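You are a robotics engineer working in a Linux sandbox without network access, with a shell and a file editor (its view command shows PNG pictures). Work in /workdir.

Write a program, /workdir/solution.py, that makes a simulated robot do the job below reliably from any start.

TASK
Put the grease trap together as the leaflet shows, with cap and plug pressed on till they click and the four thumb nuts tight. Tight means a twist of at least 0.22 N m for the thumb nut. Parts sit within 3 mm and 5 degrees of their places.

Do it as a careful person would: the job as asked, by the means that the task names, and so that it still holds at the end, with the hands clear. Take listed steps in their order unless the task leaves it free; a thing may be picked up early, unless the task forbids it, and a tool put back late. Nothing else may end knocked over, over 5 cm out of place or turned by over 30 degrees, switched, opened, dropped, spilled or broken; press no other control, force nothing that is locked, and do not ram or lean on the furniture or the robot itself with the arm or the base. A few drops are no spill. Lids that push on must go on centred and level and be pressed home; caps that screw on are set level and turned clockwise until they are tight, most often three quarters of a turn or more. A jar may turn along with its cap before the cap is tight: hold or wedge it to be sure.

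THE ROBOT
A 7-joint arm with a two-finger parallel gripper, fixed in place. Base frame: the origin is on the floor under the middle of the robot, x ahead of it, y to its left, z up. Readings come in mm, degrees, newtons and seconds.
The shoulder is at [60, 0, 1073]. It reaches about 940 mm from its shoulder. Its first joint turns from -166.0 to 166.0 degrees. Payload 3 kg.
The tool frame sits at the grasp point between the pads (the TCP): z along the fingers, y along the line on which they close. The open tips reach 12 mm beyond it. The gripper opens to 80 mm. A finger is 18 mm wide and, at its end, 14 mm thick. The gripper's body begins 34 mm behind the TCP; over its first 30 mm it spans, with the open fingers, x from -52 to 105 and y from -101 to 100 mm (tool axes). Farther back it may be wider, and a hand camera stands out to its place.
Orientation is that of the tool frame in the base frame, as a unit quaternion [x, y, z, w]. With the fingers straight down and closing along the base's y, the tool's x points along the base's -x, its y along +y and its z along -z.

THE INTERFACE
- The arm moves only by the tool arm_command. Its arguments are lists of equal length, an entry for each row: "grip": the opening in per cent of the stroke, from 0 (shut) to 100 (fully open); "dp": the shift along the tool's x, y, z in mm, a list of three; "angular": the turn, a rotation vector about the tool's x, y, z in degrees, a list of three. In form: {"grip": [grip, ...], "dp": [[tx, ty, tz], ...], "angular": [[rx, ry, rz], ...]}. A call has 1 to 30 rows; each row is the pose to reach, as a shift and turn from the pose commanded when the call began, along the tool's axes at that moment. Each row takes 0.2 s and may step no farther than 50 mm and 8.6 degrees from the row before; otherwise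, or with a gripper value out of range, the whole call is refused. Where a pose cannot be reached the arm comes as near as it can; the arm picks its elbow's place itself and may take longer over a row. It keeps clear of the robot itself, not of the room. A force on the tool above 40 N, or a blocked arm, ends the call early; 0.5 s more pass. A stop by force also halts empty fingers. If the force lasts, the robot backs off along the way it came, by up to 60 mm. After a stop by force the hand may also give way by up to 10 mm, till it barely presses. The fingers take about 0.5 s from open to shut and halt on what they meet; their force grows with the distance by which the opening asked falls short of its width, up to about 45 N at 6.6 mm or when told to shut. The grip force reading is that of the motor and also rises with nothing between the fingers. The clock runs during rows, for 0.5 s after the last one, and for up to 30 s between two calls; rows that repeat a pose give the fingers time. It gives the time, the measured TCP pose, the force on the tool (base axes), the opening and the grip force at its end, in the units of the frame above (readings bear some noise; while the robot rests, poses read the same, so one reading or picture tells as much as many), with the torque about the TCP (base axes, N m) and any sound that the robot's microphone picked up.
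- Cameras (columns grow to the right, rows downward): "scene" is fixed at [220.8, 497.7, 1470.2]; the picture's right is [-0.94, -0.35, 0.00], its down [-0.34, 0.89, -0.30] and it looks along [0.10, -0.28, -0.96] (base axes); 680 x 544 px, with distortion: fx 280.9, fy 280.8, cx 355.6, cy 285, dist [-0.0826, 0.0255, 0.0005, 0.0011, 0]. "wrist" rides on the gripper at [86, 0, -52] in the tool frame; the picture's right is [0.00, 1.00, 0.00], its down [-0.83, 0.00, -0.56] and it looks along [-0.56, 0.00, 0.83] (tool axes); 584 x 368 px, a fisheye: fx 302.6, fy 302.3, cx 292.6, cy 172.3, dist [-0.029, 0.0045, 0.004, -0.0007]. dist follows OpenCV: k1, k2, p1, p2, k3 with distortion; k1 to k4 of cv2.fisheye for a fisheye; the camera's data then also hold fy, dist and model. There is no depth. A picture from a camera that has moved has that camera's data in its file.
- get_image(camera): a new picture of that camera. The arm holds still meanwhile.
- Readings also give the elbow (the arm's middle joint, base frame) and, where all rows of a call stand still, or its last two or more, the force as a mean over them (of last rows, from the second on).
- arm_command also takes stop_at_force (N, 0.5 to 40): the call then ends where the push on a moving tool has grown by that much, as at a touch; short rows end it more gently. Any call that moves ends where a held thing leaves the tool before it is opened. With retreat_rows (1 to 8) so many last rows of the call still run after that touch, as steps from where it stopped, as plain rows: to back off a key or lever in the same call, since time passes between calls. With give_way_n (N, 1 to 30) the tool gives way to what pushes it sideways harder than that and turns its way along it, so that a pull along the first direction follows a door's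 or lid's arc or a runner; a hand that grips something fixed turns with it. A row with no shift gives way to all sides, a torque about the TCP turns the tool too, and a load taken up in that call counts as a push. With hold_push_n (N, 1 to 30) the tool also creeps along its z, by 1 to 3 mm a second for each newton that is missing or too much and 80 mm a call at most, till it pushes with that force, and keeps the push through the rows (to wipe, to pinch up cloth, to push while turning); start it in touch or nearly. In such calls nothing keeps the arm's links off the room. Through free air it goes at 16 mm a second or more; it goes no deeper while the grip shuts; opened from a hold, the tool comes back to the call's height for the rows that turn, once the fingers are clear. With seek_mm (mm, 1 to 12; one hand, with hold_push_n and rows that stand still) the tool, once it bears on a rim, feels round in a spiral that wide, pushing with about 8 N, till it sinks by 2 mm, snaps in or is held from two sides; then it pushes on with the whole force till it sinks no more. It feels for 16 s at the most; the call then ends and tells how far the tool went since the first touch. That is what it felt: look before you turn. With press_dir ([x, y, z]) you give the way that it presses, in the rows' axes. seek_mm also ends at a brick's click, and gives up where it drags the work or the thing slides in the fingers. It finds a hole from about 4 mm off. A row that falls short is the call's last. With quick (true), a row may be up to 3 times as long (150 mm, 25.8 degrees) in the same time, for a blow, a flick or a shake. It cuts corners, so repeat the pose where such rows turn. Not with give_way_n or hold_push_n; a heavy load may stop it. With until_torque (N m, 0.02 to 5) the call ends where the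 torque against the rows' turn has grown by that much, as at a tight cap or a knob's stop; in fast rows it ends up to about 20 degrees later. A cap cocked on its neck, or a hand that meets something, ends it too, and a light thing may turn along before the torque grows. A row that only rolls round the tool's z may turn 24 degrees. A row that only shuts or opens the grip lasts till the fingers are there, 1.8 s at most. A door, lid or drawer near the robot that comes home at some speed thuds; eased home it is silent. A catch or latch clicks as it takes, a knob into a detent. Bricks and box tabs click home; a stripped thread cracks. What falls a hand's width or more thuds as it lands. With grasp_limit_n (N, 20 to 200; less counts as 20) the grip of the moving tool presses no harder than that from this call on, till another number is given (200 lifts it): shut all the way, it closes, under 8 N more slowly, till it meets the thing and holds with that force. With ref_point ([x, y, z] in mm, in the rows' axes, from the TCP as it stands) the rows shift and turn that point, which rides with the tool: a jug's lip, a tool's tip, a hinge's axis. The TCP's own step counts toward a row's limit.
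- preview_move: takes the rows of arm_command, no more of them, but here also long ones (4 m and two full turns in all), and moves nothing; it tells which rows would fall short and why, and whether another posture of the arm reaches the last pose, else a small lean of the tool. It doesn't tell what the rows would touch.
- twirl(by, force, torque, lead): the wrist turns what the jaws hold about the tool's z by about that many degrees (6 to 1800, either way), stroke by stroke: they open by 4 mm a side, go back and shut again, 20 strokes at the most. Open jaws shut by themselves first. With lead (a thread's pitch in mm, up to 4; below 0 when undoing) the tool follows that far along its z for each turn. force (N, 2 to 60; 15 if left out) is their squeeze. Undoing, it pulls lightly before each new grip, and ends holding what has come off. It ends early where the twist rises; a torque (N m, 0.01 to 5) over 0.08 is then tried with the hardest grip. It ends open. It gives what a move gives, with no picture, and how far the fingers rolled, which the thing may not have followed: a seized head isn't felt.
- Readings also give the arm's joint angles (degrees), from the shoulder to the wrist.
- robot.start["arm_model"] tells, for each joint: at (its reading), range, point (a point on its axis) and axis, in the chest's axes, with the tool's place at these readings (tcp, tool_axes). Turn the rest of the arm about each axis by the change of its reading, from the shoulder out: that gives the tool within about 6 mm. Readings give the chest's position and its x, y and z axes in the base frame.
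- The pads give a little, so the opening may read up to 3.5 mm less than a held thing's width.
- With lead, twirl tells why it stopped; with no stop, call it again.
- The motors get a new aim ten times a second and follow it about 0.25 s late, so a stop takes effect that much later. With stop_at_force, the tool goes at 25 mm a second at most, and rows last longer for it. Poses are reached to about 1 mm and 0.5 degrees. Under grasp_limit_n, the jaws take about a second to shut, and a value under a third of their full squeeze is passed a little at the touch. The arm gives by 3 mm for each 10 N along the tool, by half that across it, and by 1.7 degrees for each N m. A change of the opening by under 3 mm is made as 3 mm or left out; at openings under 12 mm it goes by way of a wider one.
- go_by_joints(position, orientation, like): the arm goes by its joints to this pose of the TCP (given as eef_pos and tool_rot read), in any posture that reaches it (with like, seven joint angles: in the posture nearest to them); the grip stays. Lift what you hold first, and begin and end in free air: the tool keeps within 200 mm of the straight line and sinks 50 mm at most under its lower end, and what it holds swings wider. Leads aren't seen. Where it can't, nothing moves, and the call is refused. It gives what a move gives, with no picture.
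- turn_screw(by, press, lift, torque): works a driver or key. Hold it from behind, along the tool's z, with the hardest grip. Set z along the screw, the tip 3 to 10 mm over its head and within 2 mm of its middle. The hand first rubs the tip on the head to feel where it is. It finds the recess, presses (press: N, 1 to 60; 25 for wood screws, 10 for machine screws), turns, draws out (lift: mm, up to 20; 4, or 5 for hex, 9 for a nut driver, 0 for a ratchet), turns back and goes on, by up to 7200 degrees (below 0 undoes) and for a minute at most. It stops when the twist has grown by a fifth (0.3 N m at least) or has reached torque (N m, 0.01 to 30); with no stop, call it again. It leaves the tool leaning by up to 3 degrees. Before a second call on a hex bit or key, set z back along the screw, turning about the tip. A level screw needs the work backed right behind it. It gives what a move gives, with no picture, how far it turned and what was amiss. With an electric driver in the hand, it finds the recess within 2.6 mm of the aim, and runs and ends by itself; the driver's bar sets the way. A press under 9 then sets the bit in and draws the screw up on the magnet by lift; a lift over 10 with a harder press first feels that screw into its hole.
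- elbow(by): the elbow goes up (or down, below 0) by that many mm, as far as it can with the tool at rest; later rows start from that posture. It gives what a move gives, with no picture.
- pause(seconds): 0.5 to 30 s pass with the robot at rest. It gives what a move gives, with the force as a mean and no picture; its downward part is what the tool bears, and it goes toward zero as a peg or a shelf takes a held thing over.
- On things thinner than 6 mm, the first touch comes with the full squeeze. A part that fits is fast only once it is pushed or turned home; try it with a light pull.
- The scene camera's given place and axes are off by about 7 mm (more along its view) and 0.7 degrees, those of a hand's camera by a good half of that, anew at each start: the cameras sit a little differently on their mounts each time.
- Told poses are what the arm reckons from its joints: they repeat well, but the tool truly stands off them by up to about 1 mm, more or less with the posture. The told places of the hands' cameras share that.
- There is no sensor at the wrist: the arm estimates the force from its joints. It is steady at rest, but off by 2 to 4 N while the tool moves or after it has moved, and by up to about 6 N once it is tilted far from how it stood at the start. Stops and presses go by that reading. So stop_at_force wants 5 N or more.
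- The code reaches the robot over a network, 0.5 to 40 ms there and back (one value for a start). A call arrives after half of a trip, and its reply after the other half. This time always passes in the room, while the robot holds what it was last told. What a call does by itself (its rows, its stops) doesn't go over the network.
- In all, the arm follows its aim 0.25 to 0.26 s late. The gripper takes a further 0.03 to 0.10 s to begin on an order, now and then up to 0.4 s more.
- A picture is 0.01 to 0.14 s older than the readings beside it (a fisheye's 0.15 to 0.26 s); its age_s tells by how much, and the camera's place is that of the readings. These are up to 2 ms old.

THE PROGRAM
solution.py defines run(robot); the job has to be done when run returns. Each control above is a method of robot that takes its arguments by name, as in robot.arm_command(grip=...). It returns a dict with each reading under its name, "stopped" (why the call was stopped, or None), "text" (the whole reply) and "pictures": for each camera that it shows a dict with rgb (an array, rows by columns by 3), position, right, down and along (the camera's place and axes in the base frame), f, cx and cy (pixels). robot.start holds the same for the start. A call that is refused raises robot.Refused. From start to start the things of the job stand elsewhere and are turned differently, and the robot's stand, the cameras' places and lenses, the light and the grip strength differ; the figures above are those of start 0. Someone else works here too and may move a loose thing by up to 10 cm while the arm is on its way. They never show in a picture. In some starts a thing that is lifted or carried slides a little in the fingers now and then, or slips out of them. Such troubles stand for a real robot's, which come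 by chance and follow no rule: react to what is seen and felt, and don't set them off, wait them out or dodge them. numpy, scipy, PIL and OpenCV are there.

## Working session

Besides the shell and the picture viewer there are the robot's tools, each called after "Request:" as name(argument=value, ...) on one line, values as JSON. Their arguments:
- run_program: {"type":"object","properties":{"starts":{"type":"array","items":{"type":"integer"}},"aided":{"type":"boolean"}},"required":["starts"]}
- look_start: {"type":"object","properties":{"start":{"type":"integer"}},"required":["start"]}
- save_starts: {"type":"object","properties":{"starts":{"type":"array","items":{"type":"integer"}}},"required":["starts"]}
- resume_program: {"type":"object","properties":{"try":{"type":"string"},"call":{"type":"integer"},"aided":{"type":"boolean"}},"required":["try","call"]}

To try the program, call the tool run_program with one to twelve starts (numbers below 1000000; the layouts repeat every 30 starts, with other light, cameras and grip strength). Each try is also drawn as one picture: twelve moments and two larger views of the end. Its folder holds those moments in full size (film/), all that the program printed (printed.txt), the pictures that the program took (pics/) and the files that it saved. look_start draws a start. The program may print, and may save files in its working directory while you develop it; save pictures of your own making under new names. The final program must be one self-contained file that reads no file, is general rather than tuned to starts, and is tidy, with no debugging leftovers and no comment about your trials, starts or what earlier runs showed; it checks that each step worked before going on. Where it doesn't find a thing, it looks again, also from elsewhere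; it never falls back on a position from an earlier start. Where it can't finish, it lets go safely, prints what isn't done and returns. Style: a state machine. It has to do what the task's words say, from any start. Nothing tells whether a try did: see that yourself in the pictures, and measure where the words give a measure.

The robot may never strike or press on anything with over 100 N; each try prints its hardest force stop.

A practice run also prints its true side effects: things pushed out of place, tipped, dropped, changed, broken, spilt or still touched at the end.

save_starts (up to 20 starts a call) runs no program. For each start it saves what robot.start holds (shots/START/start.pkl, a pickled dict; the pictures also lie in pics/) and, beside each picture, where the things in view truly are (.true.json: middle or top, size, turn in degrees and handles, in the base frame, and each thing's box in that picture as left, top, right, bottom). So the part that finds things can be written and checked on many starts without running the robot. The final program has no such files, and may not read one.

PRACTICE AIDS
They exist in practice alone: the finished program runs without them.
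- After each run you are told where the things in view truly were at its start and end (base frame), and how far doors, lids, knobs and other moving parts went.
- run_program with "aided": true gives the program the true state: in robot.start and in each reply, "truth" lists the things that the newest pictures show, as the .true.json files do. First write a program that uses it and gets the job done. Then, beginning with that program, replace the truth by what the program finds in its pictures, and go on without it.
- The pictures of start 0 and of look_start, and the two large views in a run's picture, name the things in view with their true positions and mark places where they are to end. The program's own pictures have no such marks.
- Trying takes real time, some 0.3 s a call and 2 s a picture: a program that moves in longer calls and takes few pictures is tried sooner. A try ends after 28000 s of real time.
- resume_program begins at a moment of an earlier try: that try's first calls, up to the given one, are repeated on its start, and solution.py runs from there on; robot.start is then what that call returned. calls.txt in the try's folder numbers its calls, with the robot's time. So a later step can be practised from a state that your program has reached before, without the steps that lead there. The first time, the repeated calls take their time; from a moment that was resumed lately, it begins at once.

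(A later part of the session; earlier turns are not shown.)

```bash
cd /workdir && ls && wc -l src/* && cat src/f_job.py
```

```text
dev
final.py
pics
runs
shots
solution.py
src
start0
tmp
    84 src/a_base.py
   304 src/b_view.py
   341 src/c_find.py
   163 src/d_arm.py
   549 src/e_plan.py
   608 src/f_job.py
  2049 total

# ---------------------------------------------------------------- the job

AWKWARD = 8.0                # a washer that would cost more to take is towed to a better place first


class Stuck(Exception):
    """The job can't be taken any further."""


def viewpoints(point, height, back):
    """Poses from which the hand's camera has a point in view, each from another side."""
    poses = []
    for spin in (0, 90, -60, 45, 135, -30, 180):
        ahead = yawed(azimuth(point) + spin)[:, 0]
        pose = drawn_in((at_height(point - back * ahead, height), hand_axes(bearing(ahead))), WRIST_FAR - 10)
        if in_reach(pose) and apart(pose[0], SHOULDER) > 280 and (point - pose[0]) @ ahead > back - 40:
            poses.append(pose)
    return poses or [from_polar([azimuth(point), 300, height, 180, 0, 0])]


class Job:
    """A state machine: each state is a method that does its share and returns the next state."""

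    def __init__(self, robot):
        self.robot, self.arm, self.bench = robot, Arm(robot), Bench()
        self.mount = np.zeros(6)
        self.steps = []              # what is still to do
        self.tries = Counter()
        self.views = []              # the pictures in which the trap, and later the part at hand, was measured
        self.grasp = None
        self.held = None             # the part's pose in the tool's frame, while it is in the hand
        self.yaws = None             # the held part's turns about its seat

    def run(self):
        state = self.survey
        try:
            while state:
                state = self.advance(state)
        except (Stuck, self.robot.Refused) as trouble:
            self.give_up(trouble)

    def advance(self, state):
        try:
            return state()
        except Slipped:
            return self.lost

    @property
    def step(self):
        return self.steps[0]

    @property
    def kind(self):
        return self.steps[0].kind

    def attempt(self, what, limit):
        """Counts the attempts at something within the present step, up to a limit."""
        key = what, *self.steps[:1]
        self.tries[key] += 1
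        if self.tries[key] > limit:
            raise Stuck(f"{limit} attempts to {what} have failed")
        return self.tries[key]

    # ---- moving and looking

    def safe_height(self):
        return OVER_ALL + max(15.0, np.linalg.norm(self.held[0]) if self.held else 0.0)

    def travel(self, pose, exactly=True):
        """Goes to a pose, passing over all that stands on the bench."""
        for extra in (0, 0, 50):
            stopped = self.arm.travel(pose, self.safe_height() + extra)
            if (stopped or not self.held) and self.arm.straighten(self.safe_height() + 55):
                stopped = self.arm.travel(pose, self.safe_height() + extra)
            if not stopped or (stopped == SHORT and not exactly):
                return
        raise Stuck("the arm's way is blocked")

    def look(self):
        picture = self.robot.get_image(camera="wrist")["pictures"]["wrist"]
        return View(picture, self.arm.pose[0], self.arm.opening, self.mount)

    def look_at(self, point, variant=0, height=1040.0, back=70.0):
        poses = viewpoints(point, max(height, self.safe_height()), back)
        poses = [pose for pose in poses if not self.bench.hides(carry(pose, CAMERA_PLACE), point)] or poses
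        self.travel(poses[variant % len(poses)], exactly=False)
        return self.hide_held(self.look())

    def hide_held(self, view):
        if self.held:
            view.hide(carry(compose(view.tool, self.held), corners(*self.kind.extent + [[-3], [3]])))
        return view

    def track_trap(self, view):
        """Corrects the trap's pose from a picture; False if that doesn't show it where it was."""
        edges, rise = (rim_edges, 0.0) if self.bench.wanted(LID) else (lid_edges, LID_Z)
        fit = Fit([view], edges, shifted(self.bench.trap, UP * rise), (2, 2, 0, 0, 0, 0.7), (5, 3, 2))
        if fit.support > 0.6 and fit.shown > 0.12:
            self.bench.trap = shifted(fit.pose, -UP * rise)
            return True
        return False

    def locate_trap(self):
        """Looks at the trap from above, and follows it if it has been moved."""
        for variant in range(6):
            old = self.bench.trap
            view = self.look_at(old[0], variant, 1060.0 + 40 * (variant > 0))
            kind, z = (TRAP, TABLE) if self.bench.wanted(LID) else (LID, TABLE + LID_Z)
            for (place, axes), score in sightings(kind, view, z, 0.0 if self.steps else 6.0):
                if score > 0.6 and apart(place, old[0]) < 170:
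                    self.bench.trap = standing(*place[:2], wrap(bearing(axes[:, 0]), bearing(old[1][:, 0]) - 90, 180))
                    if not self.steps:
                        return
                    break
            if self.track_trap(view) and apart(self.bench.trap[0], old[0]) < 5:
                return
        raise Stuck("the trap isn't to be seen")

    def measure(self, thing):
        """Looks at a loose thing from two sides; False if it isn't there."""
        self.views = [self.look_at(thing.middle, 2 * thing.visits + side) for side in (0, 1)]
        for view in self.views:
            self.bench.note(view)
        return thing.confirm(self.views, thing.kind in self.bench.astray) and thing in self.bench.things

    def measure_held(self, view):
        """Corrects the part's pose in the hand from a picture; False if it has slid too far to tell."""
        expected = compose(view.tool, self.held)
        if self.kind in (CAP, PLUG, WASHER, NUT):
            fit = Fit([view], hub_edges if self.kind is NUT else self.kind.edges, expected, (3, 1, 0, 0, 0, 0), (8, 5, 2.5))
            return fit.support > 0.35 and -1.2 < fit.change[0] < 3.2 and abs(fit.change[1]) < 2.5
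        freedom = (4, 4, 4, 3, 3, 3) if self.kind is LID or self.grasp.roll else (4, 1, 4, 1, 4, 1)
        for tip, sag in [(t, s) for s in (0, 6) for t in (0, 4, -4, 9, -9)]:
            guess = compose(view.tool, compose((np.array([0.0, 0.0, sag]), turn([0, tip, 0])), self.held))
            fit = Fit([view], self.kind.edges, guess, freedom, (10, 6, 4, 2.5))
            if fit.support > 0.68:
                self.held = compose(inverse(view.tool), fit.pose)
                return True
        return False

    def shows_seated(self, view, step):
        target = step.target(self.bench.trap)
        fit = fit_part(step.kind, [view], target, 1.0, 3.0)
        return fit.support > (0.3 if step.kind in PLATES else 0.48) and np.linalg.norm(fit.pose[0] - target[0]) < 3.5

    def in_place(self, step):
        """Whether a picture from one of several sides shows a step's part on its seat."""
        for variant in range(3):
            view = self.look_at(step.target(self.bench.trap)[0], variant, 1010.0, 30.0)
            if step.kind is not LID and not self.track_trap(view):
                self.locate_trap()
            elif self.shows_seated(view, step):
                return True
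        return False

    def over_seat(self):
        return compose(self.arm.pose, self.held)[0][2] - TABLE - self.step.seat[2]

    def let_go(self):
        if self.held:
            self.bench.last_foot = compose(self.arm.pose, self.held)[0]
        self.arm.least_opening, self.held, self.yaws = 0.0, None, None
        self.arm.send([self.arm.pose])
        self.arm.grip(self.kind.width + JAW_PLAY)

    def rise(self, by):
        self.arm.line(drawn_in(shifted(self.arm.aim, UP * by)), 10)

    def withdraw(self, grasp):
        self.arm.along([pose for pose in grasp.way_out() if pose[0][2] > self.arm.aim[0][2]] or [self.arm.aim], 20)

    # ---- states: getting to know the bench

    def survey(self):
        """Looks round for the trap's rim, from farther out if the near views leave a doubt."""
        least = 0.85 - 0.1 * self.attempt("find the trap", 3)
        self.views, seen = [], []
        for angle, radius in [(a, 370) for a in (100, 70, 40, 10, -20)] + [(a, 560) for a in (-10, 20, 50, 80)]:
            self.travel(from_polar([angle, radius, 1080, 0, 0, 0]), exactly=False)
            self.views.append(self.look())
            seen += sightings(TRAP, self.views[-1], TABLE, 6.0)
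            pose, score = max(seen, key=lambda sighting: sighting[1], default=(None, 0.0))
            if len(self.views) >= 5 and score > least:
                self.bench.trap = standing(*pose[0][:2], bearing(pose[1][:, 0]))
                return self.calibrate
        return self.survey

    def calibrate(self):
        """Finds the camera's error and the trap's pose together, from views all round the empty trap."""
        self.attempt("measure the trap", 4)
        centre, views = self.bench.trap[0], []
        for spin, back, height in ((90, 60, 1060), (-90, 60, 1060), (0, 60, 1060), (0, 0, 965)):
            ahead = yawed(azimuth(centre) + spin)[:, 0]
            pose = at_height(centre - back * ahead, height), hand_axes(bearing(ahead))
            self.travel(drawn_in(pose, WRIST_FAR - 4), exactly=False)
            views.append(self.look())
        rough = Fit(views, rim_edges, self.bench.trap, (9, 9, 0, 0, 0, 3), (14, 9, 6, 4, 3), np.zeros(6))
        ends = [spun(rough.pose, angle) for angle in (0, 180)]
        socket = ring(20.7, [SOCKET[2]], SOCKET)
        blue = [np.mean([np.nan_to_num(view.read("is blue", carry(end, socket)[None])) for view in views]) for end in ends]
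        fit = Fit(views, empty_trap_edges, ends[np.argmax(blue)], (9, 9, 0, 0, 0, 3), (10, 6, 4, 3, 2), np.zeros(6))
        if np.ptp(blue) < 0.15 or min(map(fit.support_in, views)) < 0.5:
            with suppress(Stuck):
                self.locate_trap()
                return self.calibrate
            return self.survey
        self.mount, self.bench.trap = fit.change[6:], fit.pose
        for view in self.views + views[:3]:
            view.remount(self.mount)
            self.bench.note(view)
        self.steps = leaflet(self.bench.trap)
        return self.find

    def search(self):
        """Looks over the bench, place by place, till a new part of the wanted kind shows, upright or not."""
        bench, variant = self.bench, self.attempt("search for it", 3) - 1
        bench.astray.add(self.kind)
        places = [from_polar([azimuth(bench.trap[0]) + a, r, TABLE, 0, 0, 0])[0] for r in (400, 620, 800) for a in (-50, -25, 0, 22, 44)]
        places += list(carry(bench.trap, [(0, 0, LID_Z), (210, 0, 0), (-210, 0, 0), (0, 160, 0), (0, -160, 0)]))
        while places:
            places.sort(key=lambda place: apart(place, self.arm.pose[0]))
            bench.note(self.look_at(places.pop(0), variant))
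            if any(thing.belief > SURE and not thing.visits for thing in bench.ranked(self.kind)):
                return self.find
        for thing in bench.things:
            thing.visits = 0
        return self.find

    def gather(self):
        """While the pipe is still loose: has it tow out any washer that lies too far behind the trap for the hand."""
        bench = self.bench
        if self.attempt("gather the washers", 4) == 1:
            for side in (-100, 100):
                bench.note(self.look_at(bench.trap[0] + yawed(azimuth(bench.trap[0])) @ [180, side, 0]))
        for washer in bench.found(WASHER) if self.tries["gather the washers", self.step] < 4 else []:
            far = apart(washer.middle, SHOULDER) > 760
            if far and self.measure(washer) and awkwardness(bench, washer) > AWKWARD:
                self.steps.insert(0, Step(PIPE, tuple(carry(inverse(bench.trap), washer.pose[0] + 3 * UP)), tows=washer))
                break
        return self.bring if self.held else self.find

    # ---- states: fetching a part

    def find(self):
        """Picks one of the wanted parts, those on the lid first and fallen ones last, and plans how to take it."""
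        fresh = [thing for thing in self.bench.ranked(self.kind) if thing.visits < 4]
        things = [thing for thing in fresh[:self.bench.wanted(self.kind)] if thing.belief > SURE]
        if not things and (not fresh or self.attempt("follow a faint sighting", 18) % 6 == 1):
            return self.search
        self.attempt("find it", 30)
        things = [t for t in things if t.level >= ON_LID] or [t for t in things if not t.fallen] or things or fresh[:1]
        choice = plan_grasp(self.step, self.bench, things) if len(things) > 1 else None
        thing = choice.thing if choice else things[0]
        self.grasp = plan_grasp(self.step, self.bench, [thing]) if self.measure(thing) else None
        return self.approach if self.grasp else self.find

    def approach(self):
        """Goes down to just over the part, and looks whether it is still there."""
        thing, way = self.grasp.thing, self.grasp.way_out(HOVER)
        self.arm.gap = self.kind.width + JAW_PLAY
        self.travel(way[-1], exactly=False)
        if self.arm.along(way[::-1], 12, stop_at_force=12):
            return self.back_off
        view, play = self.look(), float(tilt(thing.pose) > 0.1)
        fit = fit_part(self.kind, [view] + (self.views if self.kind in PLATES else []), thing.pose, 5.0, 2 * play, 5 * play)
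        if fit.support_in(view) < 0.5 or apart(fit.pose[0], thing.pose[0]) > 7:
            return self.back_off
        thing.pose = fit.pose
        return self.take

    def take(self):
        arm, grasp, kind = self.arm, self.grasp, self.kind
        way, skew = grasp.way_out(0.0, HOVER), np.sin(np.radians(grasp.roll))
        if arm.along(way[::-1], 4, stop_at_force=10):
            return self.back_off
        arm.grip(0.0)
        askew = abs(skew) + (0.0 if grasp.thing.fallen else np.sin(np.radians(tilt(grasp.thing.pose))))
        if not max(kind.width - 5, kind.width / 2) < arm.opening < kind.width + 2.5 + 25 * askew:
            self.let_go()
            return self.back_off
        arm.least_opening, arm.sounds = kind.width / 2, ""
        place, axes = grasp.held()
        self.held = place - (arm.pose[0] - way[0][0]) @ way[0][1] * [1, 0, 1], axes
        self.bench.taken(grasp.thing)
        # Jaws that lean sideways tilt a plate; the hand yields by as much, so that its stand stays where it is.
        give = -kind.hold * skew * (kind in PLATES) * at_height(way[0][1][:, 1], 0.0)
        way, rest = ([drawn_in(shifted(pose, give)) for pose in part] for part in (way, grasp.way_out(HOVER)))
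        if arm.along(way, 5, stop_at_force=25) not in (None, SHORT):
            return self.leave
        stopped = arm.along(rest, 25)
        return self.set_down if grasp.aside or stopped not in (None, SHORT) else self.bring

    def leave(self):
        """The part doesn't come free: lowers it again, and lets go."""
        self.arm.line(self.grasp.pose(), 3, stop_at_force=10)
        self.let_go()
        self.attempt("lift it", 3)
        self.bench.things.append(self.grasp.thing)
        return self.back_off

    def back_off(self):
        self.grasp.thing.failed.append(self.grasp.pose())
        self.bench.astray.add(self.kind)
        self.withdraw(self.grasp)
        return self.find if self.bench.possible(self.grasp.thing) else self.retake

    def set_down(self):
        """Stands the part on the bench, to take it afresh."""
        self.stand_on_bench()
        self.attempt("get a good hold of it", 8)
        self.locate_trap()
        return self.find

    def lower(self, plan):
        """Lowers the held part as planned till it touches; False if the arm doesn't get there."""
        arm, kind = self.arm, self.kind
        if kind.period:
            way = [compose(pose, compose(plan.held(), inverse(self.held))) for pose in plan.way_out()]
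        else:
            lowest = carry(compose(plan.pose(), self.held), kind.body)[:, 2].min()
            way = [shifted(pose, UP * (plan.thing.level - lowest)) for pose in plan.way_out()]
        way = [drawn_in(pose) for pose in way]
        if arm.aim[0][2] > way[-1][0][2] - 5 or apart(arm.aim[0], way[0][0]) > 100:
            self.travel(way[-1], exactly=False)
        way = [pose for pose in way[::-1] if pose[0][2] <= arm.aim[0][2] + 1] or [arm.aim]
        stopped = (arm.along(way[:-2] or [arm.aim], 12, stop_at_force=10)
                   or arm.along(way[-2:] + [shifted(way[-1], -UP * 4)], 3, stop_at_force=7))
        return stopped != SHORT or arm.pose[0][2] < way[-1][0][2] + 8

    def stand_on_bench(self):
        for _ in range(4):
            kind, plan = self.kind, plan_set_down(self.bench, self.grasp)
            plan.thing.failed.append(plan.pose())
            if self.lower(plan):
                middle = middle_of(kind, compose(self.arm.pose, self.held))
                self.let_go()
                pose = plan.thing.pose if kind.period else standing(*middle[:2], z=plan.thing.level)
                self.bench.things.append(Thing(kind, pose, 1.5))
                return self.withdraw(plan)
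        raise Stuck("there is no place to put it down")

    def lost(self):
        """The part has slipped out of the fingers: it may have fallen onto its seat, or onto the bench."""
        where = self.arm.pose[0]
        self.let_go()
        self.attempt("keep hold of it", 5)
        self.step.thread = None
        self.bench.astray.add(self.kind)
        if apart(where, self.grasp.thing.pose[0]) < 90:
            self.withdraw(self.grasp)
        self.bench.note(self.look_at(at_height(where, TABLE), height=1080.0))
        if apart(where, self.step.target(self.bench.trap)[0]) > (190 if self.kind.period else 70):
            return self.find
        return self.retake if self.step.early or self.step.tows else self.check

    def retake(self):
        """Takes hold again of a part that has stopped short of its place or askew; if it isn't there, it has fallen off."""
        count, step, bench = self.attempt("fit it", 4), self.step, self.bench
        if step.kind is not LID:
            with suppress(Stuck):
                self.locate_trap()
        target = step.target(bench.trap)
        self.views = [self.look_at(target[0], side, 1040.0, 30.0) for side in (0, 1)]
        fit = best_of(seat_fits(step.kind, self.views, target, np.arange(0, step.hover, 11)))
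        bench.astray.add(step.kind)
        for view in self.views:
            bench.note(view)
        if fit.support < 0.55:
            return self.find
        bench.things.append(Thing(step.kind, fit.pose, 1.5))
        self.grasp = plan_grasp(step, bench, bench.things[-1:])
        if self.grasp and step.kind.lobes and count == 2:    # only on the bench does it show whether it is upside down
            self.grasp.aside = True
        return self.approach if self.grasp else self.find

    # ---- states: fitting a part

    def hand(self, over):
        return hand_at(self.step, self.bench.trap, self.held, self.yaws[0], over)

    def can_place(self):
        cost, self.yaws = plan_placing(self.step, self.bench, self.held, None if self.yaws is None else self.yaws[0])
        return cost < 100

    def bring(self):
        """Holds the part over its seat, and looks at how it sits in the hand and where the trap is."""
        if not self.can_place():
            return self.set_down
        self.travel(drawn_in(self.hand(self.step.hover)))
        view = self.look()
        may_retake = self.kind not in PLATES and self.tries["get a good hold of it", self.step] < 4
        if not self.measure_held(view) and may_retake:
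            return self.set_down
        if self.kind is not LID and not self.step.tows and not self.track_trap(self.hide_held(view)):
            self.locate_trap()
        if self.kind is NUT and not (self.shows_seated(view, self.washer_step()) or self.in_place(self.washer_step())):
            return self.step_back
        if not self.can_place():
            return self.set_down
        hover = drawn_in(self.hand(self.step.hover))
        if apart(hover[0], self.arm.aim[0]) > 12 or angle_between(hover, self.arm.aim) > 8:
            self.travel(hover)
        self.arm.line(hover, 4)
        return self.tow if self.step.tows else self.insert

    def washer_step(self):
        return next(step for step in self.bench.done if step.kind is WASHER and step.seat[:2] == self.step.seat[:2])

    def step_back(self):
        """The washer has left the nut's stud: puts the nut down, to fit the washer again first."""
        self.stand_on_bench()
        self.attempt("keep its washer on the stud", 3)
        self.steps.insert(0, self.washer_step())
        self.bench.done.remove(self.step)
        return self.retake

    def tow(self):
        """Feels the pipe down over the washer, and draws that along."""
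        arm, washer, start = self.arm, self.step.tows, self.hand(0.0)
        route = plan_towing(self.bench, washer, start, self.held)
        arm.line(shifted(start, UP * 14), 12, stop_at_force=10)
        for offset in [0 * UP] + [yawed(angle + 18 * r)[:, 0] * r for r in (1.8, 3.4) for angle in range(0, 360, 60)]:
            arm.along([shifted(start, offset + UP * 11), shifted(start, offset - UP)], 2, stop_at_force=6)
            if self.over_seat() < 2.5:
                arm.along([shifted(pose, offset) for pose in route], 8, stop_at_force=12)
                washer.pose = standing(*compose(arm.pose, self.held)[0][:2])
                break
            arm.line(shifted(arm.aim, UP * 5), 3)
        self.rise(30)
        self.steps.pop(0)
        self.yaws = None
        return self.gather

    def seated(self):
        """Whether the held part is down; a plate that has slid in the fingers gets there sooner than expected."""
        play = 22.0 if self.kind in PLATES else {NUT: 1.6, CAP: 3.0, PLUG: 3.0}.get(self.kind, 5.0)
        return self.over_seat() < self.step.early + play

    def push_down(self, force):
        if not self.seated():
            self.arm.line(shifted(self.arm.aim, UP * (self.step.early - 4 - self.over_seat())), 3, stop_at_force=force)

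    def insert(self):
        step, arm = self.step, self.arm
        arm.along([self.hand(step.hover - 10), self.hand(step.early - 4)], 3, stop_at_force=8)
        self.push_down(8)
        if not self.seated():
            arm.send([arm.aim] * 5, hold_push_n=8, seek_mm=4, press_dir=(-UP @ arm.aim[1]).tolist())
            self.push_down(6)
        if self.kind in PLATES and not self.seated() and self.over_seat() < 105:
            arm.grip(self.kind.width + JAW_PLAY)    # a plate that is askew in its guides comes straight when it is let go
            arm.grip(0.0)
            self.push_down(8)
        if self.kind is NUT:
            return self.screw if 4.5 < self.over_seat() < 11.5 else self.draw_out
        if not self.seated():
            return self.draw_out
        return self.settle if self.kind is WASHER else self.release

    def settle(self):
        """A washer's rim has ten corners. Feels for them, and turns one to 45 degrees on the lid, where it lies firmly."""
        arm, washer = self.arm, shifted(compose(self.arm.pose, self.held), UP * 0.5)
        angles, widths = np.array([13.5, 4.5, -4.5, -13.5]), []

        def swing(angle):
            return arm.line(drawn_in(compose(spun(washer, angle), inverse(self.held))), stop_at_force=12)

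        swing(0.0)
        for angle in angles:
            arm.grip(WASHER.width + JAW_PLAY)
            if swing(angle):
                return self.release
            arm.grip(0.0)
            widths.append(arm.opening)
        phase = np.angle((widths - np.mean(widths)) @ np.exp(10j * np.radians(angles)), deg=True)
        corner = bearing(washer[1][:, 1] @ self.bench.trap[1]) + phase / 10
        swing(angles[-1] + wrap(45 - corner, 0, 18))
        return self.release

    def draw_out(self):
        self.rise(self.step.hover - self.over_seat())
        count = self.attempt("seat it", 6)
        if self.kind is LID or (self.kind not in PLATES and count % 2 == 0):
            return self.set_down
        self.locate_trap()
        return self.bring

    def release(self):
        self.let_go()
        self.rise(30)
        return self.press if self.kind in PRESSED else self.check

    def press(self):
        """Pushes the part home with the finger tips, harder each time; a cap or a plug has to click."""
        arm, gap = self.arm, 14.0 if self.kind is PIPE else 0.0
        home = plan_press(self.step, self.bench, gap)
        above = drawn_in(shifted(home, UP * (self.step.early + 10)))
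        pushes = (lambda: arm.along([shifted(home, -UP * 14)], 1.2, stop_at_force=30),
                  lambda: arm.send([arm.aim] * 15, hold_push_n=30),
                  lambda: arm.send([shifted(home, -UP * 18)] * 2))
        arm.gap = gap
        self.travel(above)
        for push in pushes:
            arm.along([shifted(home, UP * (self.step.early + 3))], 4, stop_at_force=10)
            push()
            down = arm.pose[0][2] - home[0][2] < 2.5
            arm.line(above, 8)
            if down and (self.kind is PIPE or "snap" in arm.sounds or "click" in arm.sounds):
                return self.check
        return self.retake

    def check(self):
        """Looks whether the part is in its place; the nuts are come back to till all have passed their inspection."""
        step, bench = self.step, self.bench
        if not self.in_place(step):
            return self.tighten if step.thread else self.retake
        self.steps.pop(0)
        bench.done += [] if step in bench.done else [step]
        if step.thread:
            step.thread.offset = np.clip(step.thread.foot - step.target(bench.trap)[0], -2.5, 2.5)
            self.steps += [other for other in bench.done if other.thread and other not in self.steps]
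        return self.go_on

    def go_on(self):
        for thing in self.bench.things:
            thing.visits = 0
        if not self.steps:
            return self.finish
        if self.step.thread:
            return self.inspect if self.step.thread.tight else self.tighten
        return self.gather if self.kind is PIPE else self.find

    # ---- states: the nuts

    def screw(self):
        """Runs the nut down loosely. None is tightened before all hold their washers, which the strain can throw off."""
        step, (place, axes) = self.step, self.step.target(self.bench.trap)
        step.thread, step.grasp = Thread(self.arm, self.held, bearing(axes[:, 0]) + self.yaws, place[2]), self.grasp
        return self.release if step.thread.run_down(LOOSE_RUN) else self.unscrew

    def grip_nut(self):
        """Takes hold again of a nut on its stud; False if it isn't to be seen there, or the jaws don't get round it."""
        arm, nut = self.arm, self.step.thread
        self.attempt("turn it", 12)
        if not self.in_place(self.step):
            return False
        arm.gap = NUT.width + JAW_PLAY
        nut.foot, nut.angle = at_height(self.step.target(self.bench.trap)[0] + nut.offset, nut.foot[2]), nut.first
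        self.travel(drawn_in(shifted(nut.hand(nut.first), UP * 30)))
        if not arm.line(nut.hand(nut.first), 4, stop_at_force=10):
            arm.grip(0.0)
        return abs(arm.opening - NUT.width) < 5

    def tighten(self):
        """One round makes all the nuts snug, the next makes them tight."""
        turned = self.grip_nut() and self.step.thread.turn_on()
        self.let_go()
        self.rise(30)
        return self.check if turned else self.tighten

    def inspect(self):
        """Looks under a tight nut from three sides: a washer that has been thrown up hides the foot of its hub."""
        for variant in range(3):
            view = self.look_at(self.step.target(self.bench.trap)[0], variant, 980.0, 80.0)
            self.track_trap(view)
            fit = Fit([view], hub_edges, self.step.target(self.bench.trap), (1.5, 1.5, 1, 0, 0, 0), (4, 2.5))
            if fit.shown > 0.8 and fit.support < 0.7:
                self.attempt("get its washer to lie under it", 3)
                return self.unscrew
        self.steps.pop(0)
        return self.go_on

    def unscrew(self):
        """Takes a nut off its stud again, so that it can be set on afresh."""
        step, nut = self.step, self.step.thread
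        if not self.held and not self.grip_nut():
            self.let_go()
            self.rise(30)
            return self.unscrew
        if not nut.undo():
            self.let_go()
            raise Stuck("a nut doesn't come off its stud")
        self.held, self.grasp, self.arm.least_opening, step.thread = nut.held, step.grasp, NUT.width / 2, None
        self.bench.done = [other for other in self.bench.done if other is not step]
        return self.draw_out

    # ---- states: the end

    def finish(self):
        self.clear_hand()
        print("The grease trap is together.")

    def clear_hand(self):
        self.rise(max(1080 - self.arm.aim[0][2], 0.0))

    def give_up(self, trouble):
        with suppress(Stuck, Slipped, self.robot.Refused):
            if self.held:
                self.stand_on_bench()
        self.arm.grip(min(self.arm.opening + JAW_PLAY, STROKE))
        self.clear_hand()
        left = [("tighten and check the " if step.thread else "fit the ") + step.kind.name for step in self.steps if not step.tows]
        print(f"Not finished: {trouble}. Still to do: {', '.join(left) or 'everything'}.")


def run(robot):
    Job(robot).run()
```

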